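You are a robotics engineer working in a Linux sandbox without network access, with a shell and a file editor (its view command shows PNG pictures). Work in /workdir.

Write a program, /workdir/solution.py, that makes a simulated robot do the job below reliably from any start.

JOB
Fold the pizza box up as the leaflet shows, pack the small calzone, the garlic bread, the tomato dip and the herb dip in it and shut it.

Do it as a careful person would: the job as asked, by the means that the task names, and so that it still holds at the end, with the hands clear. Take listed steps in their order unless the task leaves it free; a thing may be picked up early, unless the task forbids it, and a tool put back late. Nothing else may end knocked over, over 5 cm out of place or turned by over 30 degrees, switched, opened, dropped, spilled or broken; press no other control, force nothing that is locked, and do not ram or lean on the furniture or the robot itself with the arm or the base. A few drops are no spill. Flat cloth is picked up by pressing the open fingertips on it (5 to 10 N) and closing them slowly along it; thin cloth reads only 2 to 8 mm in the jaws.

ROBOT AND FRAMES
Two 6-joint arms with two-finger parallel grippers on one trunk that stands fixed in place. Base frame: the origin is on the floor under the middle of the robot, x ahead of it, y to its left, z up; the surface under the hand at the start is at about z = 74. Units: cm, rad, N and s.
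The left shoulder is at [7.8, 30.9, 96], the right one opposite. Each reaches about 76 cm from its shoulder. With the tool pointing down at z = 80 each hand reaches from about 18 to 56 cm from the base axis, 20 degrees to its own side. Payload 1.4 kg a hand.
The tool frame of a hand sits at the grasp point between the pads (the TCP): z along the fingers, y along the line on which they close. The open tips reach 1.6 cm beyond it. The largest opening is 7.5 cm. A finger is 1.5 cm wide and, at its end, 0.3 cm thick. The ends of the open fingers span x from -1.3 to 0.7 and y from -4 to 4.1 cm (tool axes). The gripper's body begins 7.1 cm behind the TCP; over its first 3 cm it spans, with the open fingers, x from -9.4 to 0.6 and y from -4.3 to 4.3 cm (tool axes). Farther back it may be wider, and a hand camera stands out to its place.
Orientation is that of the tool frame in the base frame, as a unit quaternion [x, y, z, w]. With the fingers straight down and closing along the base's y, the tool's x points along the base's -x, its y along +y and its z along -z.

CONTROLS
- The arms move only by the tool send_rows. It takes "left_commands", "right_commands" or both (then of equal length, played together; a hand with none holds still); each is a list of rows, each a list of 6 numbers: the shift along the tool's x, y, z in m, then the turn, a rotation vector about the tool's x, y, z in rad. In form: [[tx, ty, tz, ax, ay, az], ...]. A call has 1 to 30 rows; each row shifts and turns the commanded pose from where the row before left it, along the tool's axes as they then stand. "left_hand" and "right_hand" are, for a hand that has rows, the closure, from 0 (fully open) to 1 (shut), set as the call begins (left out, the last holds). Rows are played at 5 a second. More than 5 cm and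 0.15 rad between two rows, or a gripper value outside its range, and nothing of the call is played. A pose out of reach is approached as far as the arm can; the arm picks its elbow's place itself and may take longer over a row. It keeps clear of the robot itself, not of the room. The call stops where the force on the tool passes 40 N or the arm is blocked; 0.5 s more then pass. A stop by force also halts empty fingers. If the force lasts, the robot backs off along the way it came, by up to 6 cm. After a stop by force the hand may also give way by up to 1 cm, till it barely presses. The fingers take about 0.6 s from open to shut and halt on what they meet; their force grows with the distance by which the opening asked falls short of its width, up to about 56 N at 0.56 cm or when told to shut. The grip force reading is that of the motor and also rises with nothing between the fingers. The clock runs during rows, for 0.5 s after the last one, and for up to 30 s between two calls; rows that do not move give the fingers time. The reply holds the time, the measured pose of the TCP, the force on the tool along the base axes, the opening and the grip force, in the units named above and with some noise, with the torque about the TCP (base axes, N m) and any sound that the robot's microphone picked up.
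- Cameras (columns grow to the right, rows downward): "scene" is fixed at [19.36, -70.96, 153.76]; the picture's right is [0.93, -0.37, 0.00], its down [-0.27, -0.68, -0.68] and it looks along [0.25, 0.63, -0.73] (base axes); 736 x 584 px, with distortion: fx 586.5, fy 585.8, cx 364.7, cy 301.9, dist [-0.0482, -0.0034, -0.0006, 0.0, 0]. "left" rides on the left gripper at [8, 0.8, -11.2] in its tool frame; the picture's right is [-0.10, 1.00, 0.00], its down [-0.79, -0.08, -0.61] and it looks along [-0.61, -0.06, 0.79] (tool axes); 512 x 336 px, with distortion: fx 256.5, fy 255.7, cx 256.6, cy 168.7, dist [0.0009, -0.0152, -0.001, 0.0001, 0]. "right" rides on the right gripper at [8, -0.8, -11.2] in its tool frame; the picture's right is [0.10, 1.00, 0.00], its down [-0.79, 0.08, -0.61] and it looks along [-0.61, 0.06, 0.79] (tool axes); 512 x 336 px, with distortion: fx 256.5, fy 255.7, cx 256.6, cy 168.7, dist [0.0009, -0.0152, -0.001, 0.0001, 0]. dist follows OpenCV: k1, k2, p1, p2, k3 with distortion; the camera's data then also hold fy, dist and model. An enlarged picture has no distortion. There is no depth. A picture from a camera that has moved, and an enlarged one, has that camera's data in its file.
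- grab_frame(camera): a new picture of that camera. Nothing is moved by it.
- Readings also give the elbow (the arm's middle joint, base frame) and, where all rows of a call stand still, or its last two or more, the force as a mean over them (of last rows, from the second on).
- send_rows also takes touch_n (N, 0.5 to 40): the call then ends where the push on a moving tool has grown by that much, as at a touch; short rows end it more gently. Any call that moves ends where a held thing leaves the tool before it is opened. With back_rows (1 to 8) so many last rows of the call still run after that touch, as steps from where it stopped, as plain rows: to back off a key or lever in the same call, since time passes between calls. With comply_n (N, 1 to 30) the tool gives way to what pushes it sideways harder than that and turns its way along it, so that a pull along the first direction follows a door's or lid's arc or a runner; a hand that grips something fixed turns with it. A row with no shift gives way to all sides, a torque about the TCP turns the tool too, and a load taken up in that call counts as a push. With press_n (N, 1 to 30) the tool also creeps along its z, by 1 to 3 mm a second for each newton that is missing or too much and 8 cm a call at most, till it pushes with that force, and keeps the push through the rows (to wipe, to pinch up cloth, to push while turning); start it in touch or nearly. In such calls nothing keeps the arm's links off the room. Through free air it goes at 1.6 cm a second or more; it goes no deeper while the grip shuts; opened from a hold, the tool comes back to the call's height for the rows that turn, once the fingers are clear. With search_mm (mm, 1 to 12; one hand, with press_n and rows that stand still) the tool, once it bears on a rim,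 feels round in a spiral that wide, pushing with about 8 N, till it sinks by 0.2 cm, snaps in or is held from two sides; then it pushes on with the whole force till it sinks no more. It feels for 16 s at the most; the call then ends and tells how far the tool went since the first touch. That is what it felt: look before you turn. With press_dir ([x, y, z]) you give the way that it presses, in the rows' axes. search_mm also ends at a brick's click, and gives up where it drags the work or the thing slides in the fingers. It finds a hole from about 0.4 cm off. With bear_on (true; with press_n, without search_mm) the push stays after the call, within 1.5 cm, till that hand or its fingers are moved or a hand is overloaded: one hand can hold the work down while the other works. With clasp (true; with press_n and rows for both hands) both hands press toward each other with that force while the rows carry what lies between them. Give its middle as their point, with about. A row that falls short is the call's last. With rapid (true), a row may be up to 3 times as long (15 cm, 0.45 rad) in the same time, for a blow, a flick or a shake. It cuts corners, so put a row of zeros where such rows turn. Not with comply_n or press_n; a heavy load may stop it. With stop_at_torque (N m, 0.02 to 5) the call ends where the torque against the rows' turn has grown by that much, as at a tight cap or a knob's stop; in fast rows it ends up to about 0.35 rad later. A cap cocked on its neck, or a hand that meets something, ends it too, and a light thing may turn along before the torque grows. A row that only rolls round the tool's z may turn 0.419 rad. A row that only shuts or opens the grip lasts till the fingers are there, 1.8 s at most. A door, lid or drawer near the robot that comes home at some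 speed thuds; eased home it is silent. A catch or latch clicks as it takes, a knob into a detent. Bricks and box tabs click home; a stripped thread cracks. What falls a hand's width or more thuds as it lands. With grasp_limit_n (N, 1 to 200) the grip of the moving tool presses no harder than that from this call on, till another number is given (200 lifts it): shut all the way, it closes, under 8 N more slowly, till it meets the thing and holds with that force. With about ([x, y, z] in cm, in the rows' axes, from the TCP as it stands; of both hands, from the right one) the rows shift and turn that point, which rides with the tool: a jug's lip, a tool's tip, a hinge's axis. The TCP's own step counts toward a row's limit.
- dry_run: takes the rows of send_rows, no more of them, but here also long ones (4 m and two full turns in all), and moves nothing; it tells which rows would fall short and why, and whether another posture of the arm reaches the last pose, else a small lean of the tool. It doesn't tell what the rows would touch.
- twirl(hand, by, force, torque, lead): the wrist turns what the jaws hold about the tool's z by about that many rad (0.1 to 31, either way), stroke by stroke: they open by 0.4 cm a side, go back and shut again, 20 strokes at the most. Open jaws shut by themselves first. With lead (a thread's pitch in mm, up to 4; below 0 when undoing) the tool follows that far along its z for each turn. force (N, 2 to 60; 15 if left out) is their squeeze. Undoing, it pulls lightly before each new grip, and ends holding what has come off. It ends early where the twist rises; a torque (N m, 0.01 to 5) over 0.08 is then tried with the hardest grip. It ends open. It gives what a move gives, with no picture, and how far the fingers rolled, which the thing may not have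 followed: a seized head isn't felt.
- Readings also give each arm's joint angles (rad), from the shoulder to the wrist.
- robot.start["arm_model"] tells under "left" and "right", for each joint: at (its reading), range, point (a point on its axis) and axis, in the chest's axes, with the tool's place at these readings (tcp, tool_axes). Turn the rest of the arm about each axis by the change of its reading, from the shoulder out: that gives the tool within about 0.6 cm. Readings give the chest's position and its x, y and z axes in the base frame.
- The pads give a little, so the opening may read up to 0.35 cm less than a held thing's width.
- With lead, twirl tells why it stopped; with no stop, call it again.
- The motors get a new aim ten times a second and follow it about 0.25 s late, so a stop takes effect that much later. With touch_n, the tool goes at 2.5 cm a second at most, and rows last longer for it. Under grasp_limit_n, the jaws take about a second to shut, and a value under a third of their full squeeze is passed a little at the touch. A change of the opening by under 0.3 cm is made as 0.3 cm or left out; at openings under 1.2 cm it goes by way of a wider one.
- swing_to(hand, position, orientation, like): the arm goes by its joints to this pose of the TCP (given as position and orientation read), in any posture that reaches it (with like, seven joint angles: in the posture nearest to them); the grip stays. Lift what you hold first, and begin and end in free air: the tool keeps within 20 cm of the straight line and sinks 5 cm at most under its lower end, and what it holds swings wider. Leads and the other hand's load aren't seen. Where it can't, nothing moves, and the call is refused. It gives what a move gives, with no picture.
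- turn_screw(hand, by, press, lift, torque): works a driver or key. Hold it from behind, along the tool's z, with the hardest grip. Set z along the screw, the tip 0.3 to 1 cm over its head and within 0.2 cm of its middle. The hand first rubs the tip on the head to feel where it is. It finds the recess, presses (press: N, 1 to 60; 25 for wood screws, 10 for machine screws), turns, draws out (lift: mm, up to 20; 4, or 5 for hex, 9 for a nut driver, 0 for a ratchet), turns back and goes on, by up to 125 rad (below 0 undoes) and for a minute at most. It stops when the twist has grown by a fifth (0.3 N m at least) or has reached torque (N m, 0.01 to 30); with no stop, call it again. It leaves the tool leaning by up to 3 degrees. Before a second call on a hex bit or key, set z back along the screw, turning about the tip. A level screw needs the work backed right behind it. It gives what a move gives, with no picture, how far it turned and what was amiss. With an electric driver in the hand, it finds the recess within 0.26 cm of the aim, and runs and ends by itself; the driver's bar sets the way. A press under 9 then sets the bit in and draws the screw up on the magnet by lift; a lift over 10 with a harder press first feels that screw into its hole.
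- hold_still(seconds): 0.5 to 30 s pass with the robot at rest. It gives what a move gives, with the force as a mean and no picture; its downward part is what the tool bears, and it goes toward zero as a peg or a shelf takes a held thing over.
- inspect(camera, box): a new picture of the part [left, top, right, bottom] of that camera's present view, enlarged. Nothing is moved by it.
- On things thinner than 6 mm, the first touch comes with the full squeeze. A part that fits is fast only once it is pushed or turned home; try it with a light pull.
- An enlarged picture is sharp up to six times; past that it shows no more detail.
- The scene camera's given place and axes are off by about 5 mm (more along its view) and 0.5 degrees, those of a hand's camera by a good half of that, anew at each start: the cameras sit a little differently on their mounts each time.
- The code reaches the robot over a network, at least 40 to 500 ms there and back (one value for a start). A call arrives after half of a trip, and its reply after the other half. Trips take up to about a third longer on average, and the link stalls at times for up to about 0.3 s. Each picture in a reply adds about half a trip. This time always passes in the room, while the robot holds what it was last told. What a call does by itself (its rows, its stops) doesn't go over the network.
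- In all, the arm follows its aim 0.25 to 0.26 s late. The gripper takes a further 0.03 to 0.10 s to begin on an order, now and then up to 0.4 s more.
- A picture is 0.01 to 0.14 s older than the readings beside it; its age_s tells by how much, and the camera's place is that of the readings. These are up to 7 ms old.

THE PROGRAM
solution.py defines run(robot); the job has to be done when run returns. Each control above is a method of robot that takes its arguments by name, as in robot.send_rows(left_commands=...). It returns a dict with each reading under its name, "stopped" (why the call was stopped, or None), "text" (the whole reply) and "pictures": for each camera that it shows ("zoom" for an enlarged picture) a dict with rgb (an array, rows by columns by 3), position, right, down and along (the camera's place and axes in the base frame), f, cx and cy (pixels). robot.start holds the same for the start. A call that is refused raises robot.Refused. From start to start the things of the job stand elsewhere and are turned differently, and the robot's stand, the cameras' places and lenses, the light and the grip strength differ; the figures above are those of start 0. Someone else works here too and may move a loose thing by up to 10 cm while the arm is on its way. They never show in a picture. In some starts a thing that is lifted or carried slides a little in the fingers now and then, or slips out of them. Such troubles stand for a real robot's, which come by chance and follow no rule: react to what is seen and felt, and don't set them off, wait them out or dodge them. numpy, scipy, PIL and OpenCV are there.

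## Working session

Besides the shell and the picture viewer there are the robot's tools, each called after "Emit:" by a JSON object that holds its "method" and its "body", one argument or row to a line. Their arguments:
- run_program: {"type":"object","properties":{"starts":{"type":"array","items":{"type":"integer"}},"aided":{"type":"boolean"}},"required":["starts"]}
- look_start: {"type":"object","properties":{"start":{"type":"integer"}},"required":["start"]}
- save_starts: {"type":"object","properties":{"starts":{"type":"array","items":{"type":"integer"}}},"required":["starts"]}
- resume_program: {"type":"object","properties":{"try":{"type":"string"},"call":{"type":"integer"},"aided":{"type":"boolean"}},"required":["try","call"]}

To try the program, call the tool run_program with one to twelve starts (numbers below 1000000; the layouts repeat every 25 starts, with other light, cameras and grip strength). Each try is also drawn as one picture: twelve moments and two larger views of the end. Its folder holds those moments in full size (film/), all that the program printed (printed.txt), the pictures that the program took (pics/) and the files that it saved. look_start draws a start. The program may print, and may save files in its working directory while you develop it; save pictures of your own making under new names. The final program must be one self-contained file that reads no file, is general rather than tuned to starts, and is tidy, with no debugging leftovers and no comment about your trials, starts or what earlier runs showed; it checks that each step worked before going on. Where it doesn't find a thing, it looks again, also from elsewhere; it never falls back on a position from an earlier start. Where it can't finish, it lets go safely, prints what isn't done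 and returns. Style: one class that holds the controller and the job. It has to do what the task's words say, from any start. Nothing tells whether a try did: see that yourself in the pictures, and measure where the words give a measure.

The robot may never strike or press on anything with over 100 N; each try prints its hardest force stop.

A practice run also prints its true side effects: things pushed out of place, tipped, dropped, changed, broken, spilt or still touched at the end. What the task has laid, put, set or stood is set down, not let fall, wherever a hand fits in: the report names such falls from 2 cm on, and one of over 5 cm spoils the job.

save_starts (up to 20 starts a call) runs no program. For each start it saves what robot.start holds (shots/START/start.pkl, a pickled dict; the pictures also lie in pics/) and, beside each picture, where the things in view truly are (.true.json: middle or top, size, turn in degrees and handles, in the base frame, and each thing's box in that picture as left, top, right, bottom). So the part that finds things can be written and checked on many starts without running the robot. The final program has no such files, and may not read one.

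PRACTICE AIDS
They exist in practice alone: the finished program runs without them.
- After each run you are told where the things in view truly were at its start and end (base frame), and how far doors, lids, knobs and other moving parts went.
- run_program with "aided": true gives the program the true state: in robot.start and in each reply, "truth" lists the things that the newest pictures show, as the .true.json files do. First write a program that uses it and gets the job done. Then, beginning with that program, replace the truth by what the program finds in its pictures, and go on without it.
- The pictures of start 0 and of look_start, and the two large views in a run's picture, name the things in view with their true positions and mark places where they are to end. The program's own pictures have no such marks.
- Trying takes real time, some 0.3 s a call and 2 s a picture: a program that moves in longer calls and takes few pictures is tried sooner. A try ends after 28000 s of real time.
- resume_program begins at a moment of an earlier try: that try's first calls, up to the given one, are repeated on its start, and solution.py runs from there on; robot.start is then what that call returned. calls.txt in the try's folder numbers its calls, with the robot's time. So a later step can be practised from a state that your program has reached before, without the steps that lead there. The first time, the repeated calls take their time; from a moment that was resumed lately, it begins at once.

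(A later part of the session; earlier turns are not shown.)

```bash
cd /workdir && wc src/*.py dev/*.py && cat src/a_geom.py
```

```text
   394   2517  17467 src/a_geom.py
   312   1958  15908 src/b_vision.py
   354   1977  17926 src/c_motion.py
   249   1358  13524 src/d_looking.py
   271   2296  17421 src/e_ways.py
   670   2909  31627 src/f_steps.py
     4      3     39 src/z_run.py
   225    700  12435 dev/base.py
    75    213   3754 dev/base0.py
     6     63    511 dev/begin.py
     9     30    669 dev/build.py
    24     80   1682 dev/cal0.py
    16     32    662 dev/cal1.py
     2    288   2501 dev/cal_0.py
    30     65   1304 dev/cam.py
    23     63    826 dev/dbg.py
    90    756   5996 dev/dev.py
    42    133   2699 dev/dry.py
     9     29    375 dev/drypack.py
    25     59   1153 dev/e1.py
    30     70   1676 dev/e2.py
    75    190   4293 dev/fit0.py
     7     41    351 dev/keys.py
    12     31    577 dev/lay.py
     6     14    220 dev/lays.py
    18     80    892 dev/lk.py
    24     69   1109 dev/map1.py
    19     66    794 dev/map2.py
    15     62    764 dev/mont.py
     4     12    278 dev/off.py
   228   1261  11355 dev/old_steps.py
   255   1473  13070 dev/old_steps2.py
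    16     53    938 dev/probe.py
     8     18    345 dev/sub.py
    36     88   2319 dev/swing2d.py
     5     36    433 dev/t.py
    23     63   1320 dev/vis.py
    24    173   1613 dev/x1.py
   142   1568  11937 dev/x10.py
    29    341   2361 dev/x2.py
    36    369   2443 dev/x3.py
    25    210   1852 dev/x4.py
    28    253   1979 dev/x5.py
    54    360   3270 dev/x6.py
    19    191   1265 dev/x7.py
    31    278   1993 dev/x8.py
   163   1658  12576 dev/x9.py
    11     76    628 dev/y1.py
  4173  24633 231130 total
"""Folds the pizza box, packs it and shuts it. Lengths in cm, angles in degrees, joints in rad."""
import contextlib
import functools
import itertools
import re
from types import SimpleNamespace

import cv2
import numpy as np
from scipy.optimize import least_squares
from scipy.sparse.csgraph import dijkstra
from scipy.spatial.distance import cdist
from scipy.spatial.transform import Rotation

HANDS = ('left', 'right')
OTHER = {'left': 'right', 'right': 'left'}
TABLE = 74.0
EX, EY, UP = np.eye(3)


# ---------------------------------------------------------------- poses (4 x 4 matrices)

def vec(*values):
    return np.array(values, float)


def unit(v):
    return v / np.linalg.norm(v, axis=-1, keepdims=True)


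def cos(degrees):
    return np.cos(np.radians(degrees))


def sin(degrees):
    return np.sin(np.radians(degrees))


def shift(*offset):
    pose = np.eye(4)
    pose[:3, 3] = np.ravel(offset)
    return pose


def spin(rotvec, about=(0, 0, 0)):
    """The turn by one or many rotation vectors (rad) about a point."""
    pose = np.tile(np.eye(4), np.shape(rotvec)[:-1] + (1, 1))
    pose[..., :3, :3] = Rotation.from_rotvec(rotvec).as_matrix()
    pose[..., :3, 3] = about - pose[..., :3, :3] @ about
    return pose


def turn(axis, degrees, about=(0, 0, 0)):
    return spin(np.radians(degrees) * axis, about)


def rotvec_of(pose):
    return Rotation.from_matrix(pose[..., :3, :3]).as_rotvec()


def apply(pose, points):
    return np.asarray(points) @ pose[:3, :3].T + pose[:3, 3]


def on_table(x, y, yaw=0.0):
    return shift(x, y, TABLE) @ turn(UP, yaw)


def table_grid(low, high, cell):
    return np.dstack(np.meshgrid(*map(np.arange, low, high, (cell, cell)), TABLE, indexing='ij'))


def yaw_of(pose):
    return np.degrees(np.arctan2(pose[1, 0], pose[0, 0]))


def difference(a, b):
    """Shift and rotation vector, in the base axes, that lead from pose a to pose b."""
    return np.concatenate([b[..., :3, 3] - a[..., :3, 3], rotvec_of(b @ np.linalg.inv(a))], -1)


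def nudge(pose, step):
    return shift(step[:3]) @ spin(step[3:], pose[:3, 3]) @ pose


# ---------------------------------------------------------------- the arms

JOINTS = [0, 1, 3, 4, 5, 6]  # the third of the seven readings is no joint
STIFFNESS = vec(80, 80, 80, 10, 10, 10) * 100  # N cm per rad
FRICTION = vec(5.8, 7.8, 10, 17.5, 15.5, 12.2) / 1000  # how far a moving joint trails its aim
LOAD_FRICTION = vec(0, 2.2, 1.5, 3, 3, 0) / 1000  # and how much more for each N m that it bears
DRAG = vec(0, 0, 0, .4, .4, .4)  # by how many rows a joint lags behind the first three
# The usual shift and tilt of each joint and of the camera's mount, and the sag of joints 2 to 5.
FLAWS = np.r_[np.repeat([.6, .008] + [.15, .006] * 5 + [.3, .006], 3), .003, .003, .015, .015]
PLAY = np.diag(np.repeat([.05, .0025], 3) ** 2)  # the variance that such flaws do not explain
EYE = vec(8, 0, -11.2)  # a hand's camera in the tool frame
SIGHT = unit(vec(-.38, 0, .92))  # its line of sight to where the fingers are not in the way
TIP = 1.6  # the fingertips lie this far beyond the TCP
OPEN = 7.5
# The hand as balls in the tool frame: x, z, radius for a finger; x, y, z, radius for the rest.
FINGER_BALLS = vec(
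    (0, 1.3, .3), (0, .5, .35), (-1.2, .5, .35), (0, -.5, .4), (-1.2, -.5, .4), (-2.4, -.5, .4),
    (-.1, -1.8, .65), (-1.8, -1.8, .65), (-3.5, -1.8, .65),
    (-.3, -3.2, .95), (-2.2, -3.2, .95), (-4, -3.2, .95), (-5.7, -3.5, .95),
    (-.5, -5, 1.4), (-2.5, -5, 1.4), (-4.5, -5, 1.4), (-6.7, -4.7, 1.4), (-8.8, -4.8, 1.4))
PALM_BALLS = vec(
    *[(x, y, -7.5, 1.7) for x in (-8, -5.6, -3.2, -.8) for y in (-3, 0, 3)],
    *[(-4.4, 0, z, 3.1) for z in (-10.5, -13.5, -16.5)], (-8.3, 0, -10.5, 2),
    (1, 0, -11.7, 1), (3.3, 0, -11.7, 1), (5.6, 0, -11.7, 1), (8.6, 0, -11.7, 2.4))


def arm_from(model, chest):
    """The geometry of an arm from its entry in arm_model."""
    arm = SimpleNamespace(at=np.array(model['at'])[JOINTS], tool=shift(model['tcp'] + chest))
    arm.low, arm.high = np.array(model['range'])[JOINTS].T
    point = arm.point = np.array(model['point'])[JOINTS] + chest
    axis = arm.axis = unit(np.array(model['axis'])[JOINTS])
    arm.tool[:3, :3] = Rotation.from_matrix(np.transpose(model['tool_axes'])).as_matrix()
    wrist = point[4] + axis[4] * ((point[5] - point[4]) @ axis[4])
    arm.wrist = apply(np.linalg.inv(arm.tool), wrist)
    set_flaws(arm, np.zeros(len(FLAWS)))
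    fore = apply(spin(axis[2] * .24), unit(point[3] - point[2]))
    out = unit(point[4] - wrist)
    rods = [(1, point[1], point[2], 4.3, 7),
            (1, point[2] - 1.5 * axis[2], point[2] + 1.5 * axis[2], 5, 2),
            (2, point[3] - 21 * fore, point[3] - 18 * fore, 5, 2),
            (2, point[3] - 15 * fore, point[3], 3.8, 6),
            (2, point[3] - 1.5 * axis[2], point[3] + 1.5 * axis[2], 3.9, 2),
            (3, wrist + 4.5 * out, wrist + 7.5 * out, 3.8, 2),
            (3, (point[3] + point[4]) / 2, point[4], 3.8, 1)]
    arm.ball_link = [link for link, _, _, _, count in rods for _ in range(count)]
    arm.balls = vec(*[(*p, r) for _, a, b, r, count in rods for p in np.linspace(a, b, count)])
    arm.load = np.zeros((0, 4))
    return arm


def set_flaws(arm, shares):
    """Sets how the real arm differs from its model, in shares of the usual flaws."""
    joints, mount, arm.sag = np.split(shares * FLAWS, (36, 42))
    arm.mount = nudge(shift(EYE), mount) @ shift(-EYE)
    arm.flaws = [shift(offset) @ spin(tilt + 4 * axis * (axis @ tilt), point)
                 for (offset, tilt), axis, point in zip(joints.reshape(6, 2, 3), arm.axis, arm.point)]


def links(arm, q, flawed=False):
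    """For each row of joint angles, how the six links have moved from the model's posture."""
    q = np.atleast_2d(q)
    pose, poses = np.eye(4), []
    for i in range(6):
        if flawed:
            pose = pose @ arm.flaws[i]
        pose = pose @ spin(np.outer(q[:, i] - arm.at[i], arm.axis[i]), arm.point[i])
        poses.append(pose)
    return np.stack(poses, 1)


def joint_lines(arm, q):
    """Points and axes of the joints, and the pose of the tool."""
    moved = links(arm, q)
    points = np.einsum('nkij,kj->nki', moved[..., :3, :3], arm.point) + moved[..., :3, 3]
    return points, np.einsum('nkij,kj->nki', moved[..., :3, :3], arm.axis), moved[:, 5] @ arm.tool


def jacobian(arm, q, at=(0, 0, 0)):
    points, axes, tool = joint_lines(arm, q)
    place = tool[:, :3, :3] @ at + tool[:, :3, 3]
    return np.concatenate([np.cross(axes, place[:, None] - points), axes], -1).swapaxes(1, 2)


def weight_torques(arm, q):
    """The torque of the arm's own weight on joints 2 to 5 (N m)."""
    points, axes, tool = joint_lines(arm, q)
    hand = (2 * points[:, 5:] + tool[:, None, :3, 3]) / 3
    middles = np.concatenate([(points[:, 1:5] + points[:, 2:6]) / 2, hand], 1)
    masses = np.triu(np.ones((4, 5))) * vec(1.3, 1, .45, .4, .7)
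    levers = masses @ middles - masses.sum(1)[:, None] * points[:, 1:5]
    return .098 * np.sum(np.cross(levers, -UP) * axes[:, 1:5], -1)


def friction(arm, q):
    return FRICTION + LOAD_FRICTION * np.pad(abs(weight_torques(arm, q)), ((0, 0), (1, 1)))


def strain(arm, q, forces):
    """How far the joints' aims have to lie beyond them for a force at the fingertips."""
    return np.sum(jacobian(arm, q, TIP * UP)[:, :3] * np.asarray(forces)[..., None], 1) / STIFFNESS


def read_pose(arm, q):
    """The tool's pose as the robot reckons it."""
    return links(arm, q)[:, 5] @ arm.tool


def true_pose(arm, q):
    """The tool's pose with the flaws that the cameras have shown."""
    q = np.array(q, ndmin=2)
    q[:, 1:5] += weight_torques(arm, q) * arm.sag
    return links(arm, q, flawed=True)[:, 5] @ arm.tool


def solve(arm, poses):
    """Joint angles of the flawless arm for tool poses, and the reach that is left over."""
    poses = np.concatenate([[arm.tool], np.reshape(poses, (-1, 4, 4))])
    x, y, z = poses[:, :3, 0], poses[:, :3, 1], poses[:, :3, 2]
    wrist = poses[:, :3, :3] @ arm.wrist + poses[:, :3, 3] - arm.point[0]
    outward = unit(wrist * (1, 1, 0))
    across = np.cross(UP, outward)
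    fifth = unit(np.cross(z, across))

    def flat(v, ahead=outward):
        return np.sum(v * ahead, -1) + 1j * v[..., 2]

    shoulder, elbow, fourth = flat(arm.point[1:4] - arm.point[0], outward[0])
    pitch = flat(fifth) / flat(fifth)[0]
    span = flat(wrist) + (fourth - flat(wrist)[0]) * pitch - shoulder
    upper, fore, length = abs(elbow - shoulder), abs(fourth - elbow), abs(span)
    rise = np.angle(span) + np.arccos(
        np.clip((upper ** 2 + length ** 2 - fore ** 2) / (2 * upper * length), -1, 1))
    slope = np.angle(span - upper * np.exp(1j * rise))
    q = np.stack([
        np.arctan2(outward[:, 1], outward[:, 0]) * arm.axis[0, 2],
        -rise, rise - slope, slope - np.angle(pitch),
        np.arcsin(np.sum(z * across, 1)) * np.sign(arm.axis[4] @ fifth[0]),
        np.arctan2(np.sum(fifth * y, 1), -np.sum(fifth * x, 1)) * np.sign(arm.axis[5] @ z[0])], 1)
    return q[1:] - q[0] + arm.at, (upper + fore - length)[1:]


def solve_true(arm, poses):
    """Joint readings at which the real arm has its tool at these poses."""
    poses = np.reshape(poses, (-1, 4, 4))
    q = solve(arm, poses)[0]
    weight = vec(1, 1, 1, 15, 15, 15)[:, None]
    for _ in range(6):
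        miss = difference(true_pose(arm, q), poses)[..., None] * weight
        slope = (jacobian(arm, q) * weight).swapaxes(1, 2)
        step = np.linalg.solve(slope @ slope.swapaxes(1, 2) + .5 * np.eye(6), slope @ miss)
        q = np.clip(q + step[..., 0].clip(-.2, .2), arm.low + .01, arm.high - .01)
    if abs(miss).max() > 1:
        raise RuntimeError('a pose is out of reach')
    return q


def balls(arm, q, width):
    """The arm as balls: their middles for each posture, their radii and the room each likes."""
    x, z, radius = FINGER_BALLS.T
    fingers = [np.c_[x, side * (width / 2 + .8 * radius), z, radius] for side in (1, -1)]
    hand = np.vstack([PALM_BALLS, *fingers, arm.load])
    middles = np.vstack([arm.balls[:, :3], apply(arm.tool, hand[:, :3])])
    moved = links(arm, q)[:, arm.ball_link + [5] * len(hand)]
    behind = np.r_[np.full(len(arm.balls), 99), TIP - hand[:, 2]]
    behind[len(behind) - len(arm.load):] = 99
    return SimpleNamespace(
        middle=np.einsum('nkij,kj->nki', moved[..., :3, :3], middles) + moved[..., :3, 3],
        radius=np.r_[arm.balls[:, 3], hand[:, 3]], room=(behind / 4).clip(.5, 3), at_tip=behind < TIP)


def block(pose, low, high):
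    """An obstacle: a cuboid between two corners, given in the frame of a pose."""
    return np.linalg.inv(pose @ shift(np.add(low, high) / 2)), np.subtract(high, low) / 2


def block_distance(solid, points):
    beyond = np.abs(apply(solid[0], points)) - solid[1]
    return np.sqrt(np.square(np.maximum(beyond, 0)).sum(-1))


def finger_pose(point, tilt=0.0, lean=0.0, roll=0.0, width=0.0):
    """A tool pointing down with the tip of its -y finger at a point, closing along y.

    tilt swings the fingertips toward +y, lean toward -x, and roll turns the hand round them.
    """
    axes = np.eye(4)
    axes[:3, :3] = Rotation.from_euler('XYZ', (tilt, lean + 180, -roll), degrees=True).as_matrix()
    return shift(point + width / 2 * vec(0, cos(tilt), sin(tilt)) - TIP * axes[:3, 2]) @ axes


UPRIGHT_FINGERS = [finger_pose(1.9 * UP, *angles) for angles in itertools.product(
    range(-30, 31, 15), range(-30, 31, 15), range(0, 360, 30))]


# ---------------------------------------------------------------- the box

CARD = .27


def box_panels():
    """The flat blank: origin in the middle of the base, y toward the lid, z up."""
    panels = {}

    def add(name, parent, pivot, outward, corners):
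        corners = np.c_[corners, np.full(len(corners), CARD / 2)]
        pivot, outward = vec(*pivot, CARD / 2), vec(*outward, 0)
        hinge = shift(pivot)
        hinge[:3, :2] = np.transpose([np.cross(UP, outward), -outward])
        panels[name] = SimpleNamespace(parent=parent, hinge=hinge, corners=corners,
                                       length=((corners - pivot) @ outward).max())

    def both(*half):
        return list(half) + [(-x, y) for x, y in reversed(half)]

    add('base', None, (0, 0), (0, -1), both((9.65, -10.18), (9.65, 10.17)))
    add('front', 'base', (0, -10.18), (0, -1), both((9.8, -15.05), (9.8, -10.18)))
    add('top', 'front', (0, -15.05), (0, -1), both((9.36, -15.75), (9.4, -15.05)))
    add('inner', 'top', (0, -15.75), (0, -1), both(
        (3.55, -20.4), (3.75, -20.7), (6.85, -20.7), (7.08, -20.4), (9.05, -20.4), (9.36, -15.75)))
    add('back', 'base', (0, 10.17), (0, 1), both((9.68, 10.17), (9.68, 15.04)))
    add('lid', 'back', (0, 15.04), (0, 1), both((9.27, 15.04), (9.27, 34.36)))
    add('flap', 'lid', (0, 34.36), (0, 1), both((8.72, 34.36), (7.55, 38.57)))
    for name, s in (('left', -1), ('right', 1)):
        side, flip = name + ' side', vec(s, 1)
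        add(side, 'base', (9.65 * s, 0), (s, 0),
            flip * [(9.65, -9.82), (14.52, -9.82), (14.52, 9.82), (9.65, 9.82)])
        add(name + ' front ear', side, (12.17 * s, -9.82), (0, -1), flip * [
            (9.98, -15.77), (13.25, -15.77), (14.35, -13.75), (14.35, -9.82), (9.98, -9.82)])
        add(name + ' back ear', side, (12.17 * s, 9.82), (0, 1), flip * [
            (9.98, 9.82), (14.35, 9.82), (14.35, 13.5), (13.28, 15.53), (9.98, 15.53)])
        add(name + ' wing', 'lid', (9.2 * s, 26.3), (s, 0), flip * [
            (9.2, 15.75), (10.1, 16.05), (10.95, 16.7), (11.7, 17.6), (12.4, 18.7), (13.3, 20.35),
            (13.3, 32.25), (9.2, 33.75)])
    return panels


PANELS = box_panels()


def panel_poses(box, folds):
    """For each panel, the pose that takes the flat blank's coordinates to where it stands."""
    poses = {None: box}
    for name, panel in PANELS.items():
        crease = turn(panel.hinge[:3, 0], -folds.get(name, 0), panel.hinge[:3, 3])
        poses[name] = poses[panel.parent] @ crease
    return poses


def polar(along, angle, radius):
    """A point of a panel folded by an angle, in the frame of its hinge (y points inward)."""
    return vec(along, -radius * cos(angle), radius * sin(angle))


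FRONT = ('front', 'top', 'inner', 'left front ear', 'right front ear')
LID = ('back', 'lid', 'flap', 'left wing', 'right wing')
# Rolling the inner wall in: y and z of the inner fingertip, tilt, opening, and force in y and z.
# HOOK creases the wall's top, TUCK takes the inner wall down, RETUCK one that has sprung open.
HOOK = ((-10, 10, 25, 5.5, 0, 0), (-9.3, 4.3, 25, 5.5, 0, 0), (-5.9, 5.7, 25, 5.5, 0, 0),
        (-3, 7.8, 22, 5.5, 1.5, .5), (0, 8.5, 20, 5.5, 2, 0), (2, 8.3, 20, 5.5, 2.5, -.5),
        (3.3, 7.1, 20, 5.5, 2, -2), (3.7, 5.2, 20, 5.5, 1.5, -3), (3.7, 4.2, 14, 4.2, 2, -3),
        (3.2, 3.1, 7, 3.4, 2, -3), (2.3, 2.2, 0, 2.4, 2, -2), (1.2, 1.8, 0, 1.3, 2, 0))
TUCK = ((-4.5, 12, 20, 5.5, 0, 0), (-4, 8.2, 20, 5.5, 0, 0), (-2.7, 8.2, 20, 5.5, 1, 0),
        (.8, 8.2, 20, 5.5, 2, -.5), (3.3, 6.8, 15, 5.5, 3, -1.5), (4, 5.1, 10, 5.5, 1.6, -4),
        (3.8, 2.9, 5, 5.5, .7, -6), (3.7, 2.4, 3, 4.2, .7, -5), (3.1, 1.6, 0, 3.3, .7, -4),
        (2.2, 1, 0, 2.3, 1, -2), (.4, 1, 0, 0, 0, 0))
RETUCK = ((-.5, 13, 38, 7, 0, 0), (-.5, 7.8, 38, 7, 0, 0), (5, 7.4, 38, 7, 3, 0),
          (4.8, 5.7, 25, 5.8, 3, -1), (4.3, 4.2, 12, 4.9, 2, -3), *TUCK[7:])
# Swinging the lid over: the angles of back wall and lid, how far from the flap's crease the
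# fingertip pushes, its tilt, the opening and the force.
SWING = ((24, 30, 4.5, 60, 0, 1), (38, 36, 9, 58, 0, 1), (52, 42, 13, 52, 0, 2),
         (72, 42, 14.5, 45, 0, 3), (86, 40, 14.5, 40, 0, 3), (88, 40, 14, 28, 0, 3),
         (90, 42, 14, 28, 6.3, 3), (90, 54, 14, 32, 6.3, 3), (90, 64, 14, 36, 6.3, 3),
         (90, 78, 14, 26, 6.3, 3))


def flap_crease(back, lid):
    return panel_poses(np.eye(4), {'back': back, 'lid': lid})['lid'] @ PANELS['flap'].hinge


# ---------------------------------------------------------------- what goes into it

def oval(length, width, start=0, end=360):
    angles = np.linspace(start, end, 25)
    return np.c_[length / 2 * cos(angles), width / 2 * sin(angles), 0 * angles]


def dip(place, likeness):
    return SimpleNamespace(
        size=vec(4.8, 4.8, 2.9), outline=np.vstack([oval(4.7, 4.7), oval(3.9, 3.9)]), seen_at=2.9,
        yaws=[0], tilts=[0], squeeze=6.5, place=place, likeness=likeness)


# An item is known by an outline, at a height, with a likeness in log(red/green) and log(green/blue).
ITEMS = {
    'calzone': SimpleNamespace(
        size=vec(10.4, 5.4, 3), outline=oval(8.8, 8.8, 0, 180) - 2.3 * EY, seen_at=2,
        yaws=range(0, 360, 4), tilts=(0, -10), squeeze=4.5, place=(-3.5, 2.8),
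        likeness=lambda red, yellow: ramp(red, .26, .36) * ramp(yellow, .2, .3)),
    'garlic bread': SimpleNamespace(
        size=vec(10.4, 4.5, 2.4), outline=oval(10.6, 4.6), seen_at=1.5,
        yaws=range(0, 180, 4), tilts=(0, -10, 10), squeeze=4.5, place=(4, 2.8),
        likeness=lambda red, yellow: ramp(yellow - red, .14, .22) * ramp(red, 0, .06)),
    'tomato dip': dip((-4.5, -5.4), lambda red, yellow: ramp(red - yellow, .1, .4)),
    'herb dip': dip((4.5, -5.4), lambda red, yellow: ramp(-red, 0, .2))}
BOARD = SimpleNamespace(
    size=vec(27, 11.5, 1), outline=vec((-1, -1, 0), (1, -1, 0), (1, 1, 0), (-1, 1, 0)) * (13.5, 5.75, 0),
    seen_at=1, yaws=range(0, 180, 3), likeness=lambda red, yellow: ramp(red + yellow, .2, .42))
```

```bash
cd /workdir && cat src/c_motion.py
```

```text
# ---------------------------------------------------------------- the controller and the job

ROBOT_BODY = [block(np.eye(4), (-10, -46, 83), (18.2, 46, 89.5)),
              block(np.eye(4), (-8, -8, 0), (8, 8, 84)),
              block(np.eye(4), (-8, -4, 88), (3, 4, 160))]
TABLE_TOP = block(np.eye(4), (-200, -200, 0), (200, 200, TABLE))
TOO_TIGHT = .75  # 0 is ample room or play, 1 is a touch or a joint at its end


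def option(poses, width=0.0, cost=0.0, **notes):
    """One way for a hand to do a step."""
    return SimpleNamespace(poses=np.array(poses), width=width, cost=cost, **notes)


def tightness_cost(tightness):
    return 6 * np.maximum(tightness, 0) ** 2 + 30 * (tightness > TOO_TIGHT)


def crowding(a, b):
    """How tight it gets between two arms, over all their postures."""
    gaps = cdist(a.middle.reshape(-1, 3), b.middle.reshape(-1, 3))
    gaps = gaps.reshape(len(a.middle), -1, len(b.middle), len(b.radius)).min((0, 2))
    return 1 - (gaps - a.radius[:, None] - b.radius).min() / 4


class Job:
    def __init__(self, robot):
        self.robot = robot
        self.reading = robot.start
        self.cameras = {name: camera_of(picture) for name, picture in robot.start['pictures'].items()}
        self.arms = {}
        chest = np.array(robot.start['chest position'])
        for hand in HANDS:
            arm = self.arms[hand] = arm_from(robot.start['arm_model'][hand], chest)
            arm.goal = self.joints(hand)
            arm.command, arm.checks = read_pose(arm, arm.goal)[0], 12
            arm.parked = solve(arm, self.rest_pose(hand))[0]
            arm.camera = np.linalg.inv(arm.command) @ self.cameras[hand].pose
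            arm.lead, arm.trim, arm.force, arm.width = np.zeros(6), np.zeros(6), np.zeros(3), OPEN
        self.casts = dict.fromkeys(self.cameras, 0)
        self.scene_flaw = np.eye(4)
        self.box = None
        self.folds = dict.fromkeys(CREASES, 0.0)
        self.things, self.places = {}, {}
        self.bare_table, self.table_edge = None, None
        self.front_hand, self.rear_hand, self.near, self.far = None, None, None, None
        self.holder, self.held_at = None, None
        self.clicks = 0
        self.random, self.variety = np.random.default_rng(0), 0

    # ------------------------------------------------------------ moving

    def joints(self, hand):
        return np.array(self.reading[hand + '_joint angles'])[JOINTS]

    def pose(self, hand):
        return true_pose(self.arms[hand], self.joints(hand))[0]

    def goal(self, hand):
        return true_pose(self.arms[hand], self.arms[hand].goal)[0]

    def call(self, control, **arguments):
        reply = getattr(self.robot, control)(**arguments)
        if 'left_position' in reply:
            self.reading = reply
        self.clicks += str(reply.get('heard')).count('click')
        return reply

    def send(self, aims, **settings):
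        """Sends the arms through these joint aims, with the fingers at their set widths."""
        count = np.arange(max(map(len, aims.values())))
        aims = {hand: rows.take(count, 0, mode='clip') for hand, rows in aims.items()}
        poses = {hand: np.concatenate([[arm.command], read_pose(
            arm, np.clip(aims[hand], arm.low + .003, arm.high - .003))])
            for hand, arm in self.arms.items() if hand in aims}
        steps = {hand: np.linalg.inv(p[:-1]) @ p[1:] for hand, p in poses.items()}
        parts = np.max([np.maximum(np.linalg.norm(s[:, :3, 3], axis=1) / 4.9,
                                   np.linalg.norm(rotvec_of(s), axis=1) / .148)
                        for s in steps.values()], 0).astype(int) + 1
        rows = {hand: [np.r_[apply(spin(-w * k / n), step[:3, 3]) / 100, w] / n
                       for step, w, n in zip(s, rotvec_of(s), parts) for k in range(n)]
                for hand, s in steps.items()}
        for first in range(0, parts.sum(), 30):
            batch = {hand + '_commands': np.array(r[first:first + 30]).tolist()
                     for hand, r in rows.items()}
            if 'fall short' in self.call('dry_run', **batch)['text']:
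                self.break_off(aims, 'a move is out of reach')
            grips = {hand + '_hand': 1 - self.arms[hand].width / OPEN for hand in aims}
            reply = self.call('send_rows', **batch, **grips, **settings)
            for hand, arm in self.arms.items():
                for row in rows.get(hand, [])[first:first + 30]:
                    arm.command = arm.command @ shift(100 * row[:3]) @ spin(row[3:])
                if reply['stopped'] or hand + ' hand out of reach' in reply['text']:
                    arm.command, arm.checks = read_pose(arm, self.joints(hand))[0], .3
            slip = re.search(r'row (\d+).*left the tool', reply['stopped'] or '')
            if slip:
                played = np.searchsorted(parts.cumsum(), first + int(slip[1]))
                return self.send({hand: aims[hand][played:] if hand in aims else self.staying(hand)
                                  for hand in HANDS}, **settings)
            if reply['stopped']:
                self.break_off(HANDS, 'a move was stopped')

    def break_off(self, hands, why):
        """After a move that was not played out, goes on from where the arms are."""
        for hand in hands:
            arm = self.arms[hand]
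            arm.goal, arm.lead, arm.force = self.joints(hand), np.zeros(6), np.zeros(3)
        raise RuntimeError(why)

    def aims(self, hand, goals, forces):
        """Joint aims that lead the goals by the joints' friction and by the force to be given."""
        arm = self.arms[hand]
        if abs(goals[-1] - arm.goal).max() > .01:
            goals, forces = [*goals, goals[-1], goals[-1]], [*forces, forces[-1], forces[-1]]
        aims = []
        for goal, trailing in zip(goals, friction(arm, goals)):
            step, arm.goal = goal - arm.goal, goal
            arm.lead = np.clip(arm.lead + step / .002, -1, 1)
            arm.trim = arm.trim * np.exp(-abs(step) / .05) * (arm.trim * arm.lead > 0)
            aims.append(goal + arm.lead * trailing + arm.trim + DRAG * step)
        arm.force = forces[-1]
        return aims + strain(arm, goals, forces)

    def check_command(self, hand):
        """A stop shifts the commanded pose unreported; in free air the joints show where it lies."""
        arm, q = self.arms[hand], self.joints(hand)
        arm.checks = min(arm.checks + 1, 12)
        shown = read_pose(arm, q + .9 * arm.lead * friction(arm, q))[0]
        arm.command = nudge(arm.command, difference(arm.command, shown) / arm.checks)

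    def staying(self, hand, rows=1):
        arm = self.arms[hand]
        return self.aims(hand, [arm.goal] * rows, [arm.force] * rows)

    def course(self, hand, poses, force=None, width=None, pace=1.5):
        """Aims for straight lines through poses, pushing with one force or with one at each."""
        arm = self.arms[hand]
        poses = np.concatenate([[self.goal(hand)], np.reshape(poses, (-1, 4, 4))])
        forces = np.tile(arm.force, (len(poses), 1))
        if force is not None:
            forces[1:] = force
        if width is not None:
            arm.width = width
        way, pushes = [], []
        for k, step in enumerate(difference(poses[:-1], poses[1:])):
            change = forces[k + 1] - forces[k]
            size = max(np.linalg.norm(step * (1, 1, 1, 14, 14, 14)) / pace, abs(change).max() / 6)
            for share in np.linspace(0, 1, int(size) + 2)[1:]:
                way.append(nudge(poses[k], step * share))
                pushes.append(forces[k] + change * share)
        return self.aims(hand, solve_true(arm, way), pushes)

    def follow(self, hand, poses, force=None, width=None, pace=1.5):
        self.send({hand: self.course(hand, poses, force, width, pace)})

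    def together(self, ways):
        """Moves both hands in step, each through its own row of poses."""
        self.send({hand: self.aims(hand, solve_true(self.arms[hand], poses), np.zeros((len(poses), 3)))
                   for hand, poses in ways.items()})

    def push(self, hand, force):
        self.follow(hand, self.goal(hand), force)

    def grip(self, hand, width, rows=2, **settings):
        """Sets the opening and returns what it comes to."""
        self.arms[hand].width = width
        self.send({hand: self.staying(hand, rows)}, **settings)
        return self.reading[hand + '_grip_width']

    def pinch(self, hand, squeeze=200, rows=3):
        """Shuts the hand with at most that force, and returns the width of what it holds."""
        return self.grip(hand, 0, rows, grasp_limit_n=squeeze)

    def release(self, hand, width=OPEN):
        """Lets the arm go slack where it is, so that it does not jump, and opens the hand."""
        arm = self.arms[hand]
        arm.goal, arm.lead, arm.force = self.joints(hand), np.zeros(6), np.zeros(3)
        self.grip(hand, arm.width, rows=1)
        self.grip(hand, width, grasp_limit_n=200)

    def back_off(self, hand, distance):
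        self.follow(hand, self.goal(hand) @ shift(0, 0, -distance), 0)

    def settle(self, hand, within=.15):
        """Works the joints that friction holds off their goals closer to them."""
        arm = self.arms[hand]
        levers = jacobian(arm, arm.goal)[0, :3]
        for _ in range(4):
            miss = arm.goal - self.joints(hand)
            if not within < np.linalg.norm(levers @ miss) < 2.5:
                break
            matters = abs(miss) * np.linalg.norm(levers, axis=0).clip(10) > within / 2
            led = np.sign(miss) * arm.lead > .8
            arm.trim = arm.trim + matters * led * .9 * miss.clip(-.025, .025)
            arm.lead = np.where(matters & ~led, .85 * np.sign(miss), arm.lead)
            self.grip(hand, arm.width, rows=1)

    # ------------------------------------------------------------ planning

    def solids(self, without=(), box=None, **folds):
        """All that the arms have to keep clear of."""
        named = dict(self.things)
        if self.box is not None:
            poses = panel_poses(self.box if box is None else box, {**self.folds, **folds})
            for name, panel in PANELS.items():
                named[name] = block(poses[name], panel.corners.min(0) - CARD / 2 * UP,
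                                    panel.corners.max(0) + CARD / 2 * UP)
        return [TABLE_TOP] + [solid for name, solid in named.items() if name not in without]

    def gaps(self, hand, q, width, solids):
        """The arm's balls in some postures, their gaps to the solids, and the joints' play."""
        arm = self.arms[hand]
        body = balls(arm, q, width)
        gap = np.min([block_distance(solid, body.middle) for solid in solids], 0)
        for solid in ROBOT_BODY:
            gap[:, 5:] = np.minimum(gap[:, 5:], block_distance(solid, body.middle[:, 5:]))
        wrist = len(arm.balls)
        to_upper_arm = np.linalg.norm(body.middle[:, wrist:, None] - body.middle[:, None, :6:2], axis=3).min(2)
        gap[:, wrist:] = np.minimum(gap[:, wrist:], to_upper_arm - 6)
        return body, gap - body.radius, np.minimum(q - arm.low, arm.high - q).min(1)

    def rate(self, hand, options, solids, frame=np.eye(4)):
        """The options, given in a frame, that the hand can carry out: the cheapest first."""
        arm = self.arms[hand]

        def reach(poses, margin):
            q, spare = solve(arm, poses)
            q, spare = q.reshape(len(poses), -1, 6), spare.reshape(len(poses), -1).min(1)
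            return q, spare, (spare > 8 * margin) & ((q > arm.low + margin) & (q < arm.high - margin)).all((1, 2))

        if not options:
            return []
        poses = frame @ np.array([way.poses for way in options])
        q, _, fits = reach(poses, 0)
        if not fits.any():
            return []
        options, poses, q = list(itertools.compress(options, fits)), poses[fits], q[fits].reshape(-1, 6)
        body, gaps, play = self.gaps(hand, q, options[0].width, solids)
        tight = np.maximum((1 - gaps / body.room)[:, ~body.at_tip].max(1), 1 - play / .4)
        q, spare, fits = reach(poses @ np.linalg.inv(true_pose(arm, q)).reshape(poses.shape) @ poses, .06)
        tight = np.maximum(tight.reshape(len(poses), -1).max(1), .8 - spare / 5)
        rated = []
        for k, middle in enumerate(np.split(body.middle, len(poses))):
            if fits[k] and tight[k] <= TOO_TIGHT:
                way = SimpleNamespace(**vars(options[k]), hand=hand, q=q[k])
                way.poses = poses[k]
                way.cost += tightness_cost(tight[k]) + self.variety * self.random.random()
                way.body = SimpleNamespace(middle=middle, radius=body.radius)
                rated.append(way)
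        return sorted(rated, key=lambda way: way.cost)

    @staticmethod
    def best_beside(ways, body):
        """The best of the rated ways, and its cost, with the other arm where body says."""
        cost, best = np.inf, None
        for way in ways:
            if way.cost >= cost:
                break
            total = way.cost + tightness_cost(crowding(way.body, body))
            if total < cost:
                cost, best = total, way
        return cost, best

    def best(self, hand, options, without=(), alone=False, frame=None):
        """The best of the options, given in the frame of the box, beside the other arm or alone."""
        ways = self.rate(hand, options, self.solids(without), self.box if frame is None else frame)
        cost, way = self.best_beside(ways, self.claim(OTHER[hand], alone))
        if cost > 25:
            raise RuntimeError('the %s hand cannot get at its work' % hand)
        way.cost = cost
        return way

    @staticmethod
    def best_chain(stages):
        """One rated pose from each stage, so that the joints move little: the cost and the poses."""
        if not all(stages):
            return np.inf, None
        costs, chains, last = np.zeros(1), [[]], None
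        for ways in stages:
            q = np.array([way.q[0] for way in ways])
            moves = np.zeros((1, len(q))) if last is None else cdist(last, q, 'sqeuclidean')
            total = costs[:, None] + 2 * moves + 4 * moves ** 2 + [way.cost for way in ways]
            chains = [chains[k] + [way.poses[0]] for k, way in zip(total.argmin(0), ways)]
            costs, last = total.min(0), q
        return costs.min() / len(stages), np.array(chains[costs.argmin()])

    def body(self, hand):
        arm = self.arms[hand]
        return balls(arm, solve(arm, self.pose(hand))[0], self.reading[hand + '_grip_width'])

    def claim(self, hand, parked=False):
        """The room that an arm takes up. The robot also keeps the arms' commanded poses apart."""
        arm = self.arms[hand]
        q = arm.parked if parked else solve(arm, self.goal(hand))[0]
        return balls(arm, np.vstack([q, q + strain(arm, q, arm.force)]), arm.width)

    def travel(self, hand, pose, width=None, without=()):
        """Takes the hand to a pose on a way that keeps clear of everything."""
        arm = self.arms[hand]
        widest = max(arm.width, width or 0)
        solids, other = self.solids(without), self.claim(OTHER[hand])

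        def tightness(q):
            body, gaps, play = self.gaps(hand, q, widest, solids)
            apart = np.min([cdist(body.middle.reshape(-1, 3), middle) - other.radius for middle in other.middle], (0, 2))
            gaps = np.minimum(gaps, apart.reshape(gaps.shape) - body.radius)
            return 1 - np.minimum(gaps.min(1) / 4, play / .3)

        def line(a, b, step):
            return np.linspace(a, b, int(abs(b - a).max() / step) + 2)[1:]

        if arm.force.any():
            self.push(hand, 0)
        ends = np.array([self.goal(hand), pose])
        aside = vec(3, arm.point[0, 1] / 3, 1)
        lifted = [shift(offset) @ ends for offset in (0 * UP, 4 * UP, 9 * UP, 15 * UP, aside)]
        nodes = solve(arm, np.concatenate(lifted + [[self.rest_pose(hand)]]))[0]
        nodes[2:] = nodes[2:].clip(arm.low + .25, arm.high - .25)
        at_ends = tightness(nodes[:2])
        for spread, allowed in ((.2, .3), (.35, .55), (.5, .8)):
            seeds = nodes[self.random.integers(0, 11, (2, 60))]
            share = self.random.random((60, 1))
            extra = seeds[0] * share + seeds[1] * (1 - share) + self.random.normal(0, spread, (60, 6))
            nodes = np.vstack([nodes, extra[tightness(extra) < allowed]])
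            weighted = nodes * (2, 2, 1.5, 1, 1, .5)
            lengths = cdist(weighted, weighted) + .05
            for _ in range(150):
                distance, before = dijkstra(lengths, indices=1, return_predecessors=True)
                if np.isinf(distance[0]):
                    break
                k, goals = 0, []
                while k != 1:
                    q = line(nodes[k], nodes[before[k]], .015)
                    near_end = (at_ends + .05 - cdist(q, nodes[:2])).max(1)
                    if np.any(tightness(q) > np.maximum(allowed, near_end)):
                        lengths[k, before[k]] = lengths[before[k], k] = np.inf
                        break
                    goals.extend(line(nodes[k], nodes[before[k]], .11))
                    k = before[k]
                else:
                    arm.width = arm.width if width is None else width
                    goals = solve_true(arm, read_pose(arm, goals))
                    self.send({hand: self.aims(hand, goals, np.zeros((len(goals), 3)))})
                    return self.check_command(hand)
        raise RuntimeError('the %s hand finds no way' % hand)

    def rest_pose(self, hand):
        y = self.arms[hand].point[0, 1]
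        return shift(29, 1.25 * y, TABLE + 19) @ turn(UP, -35 * np.sign(y)) @ finger_pose(0, lean=-10)

    def rest(self, hand):
        if np.linalg.norm(difference(self.goal(hand), self.rest_pose(hand))) > 1:
            self.travel(hand, self.rest_pose(hand))
```

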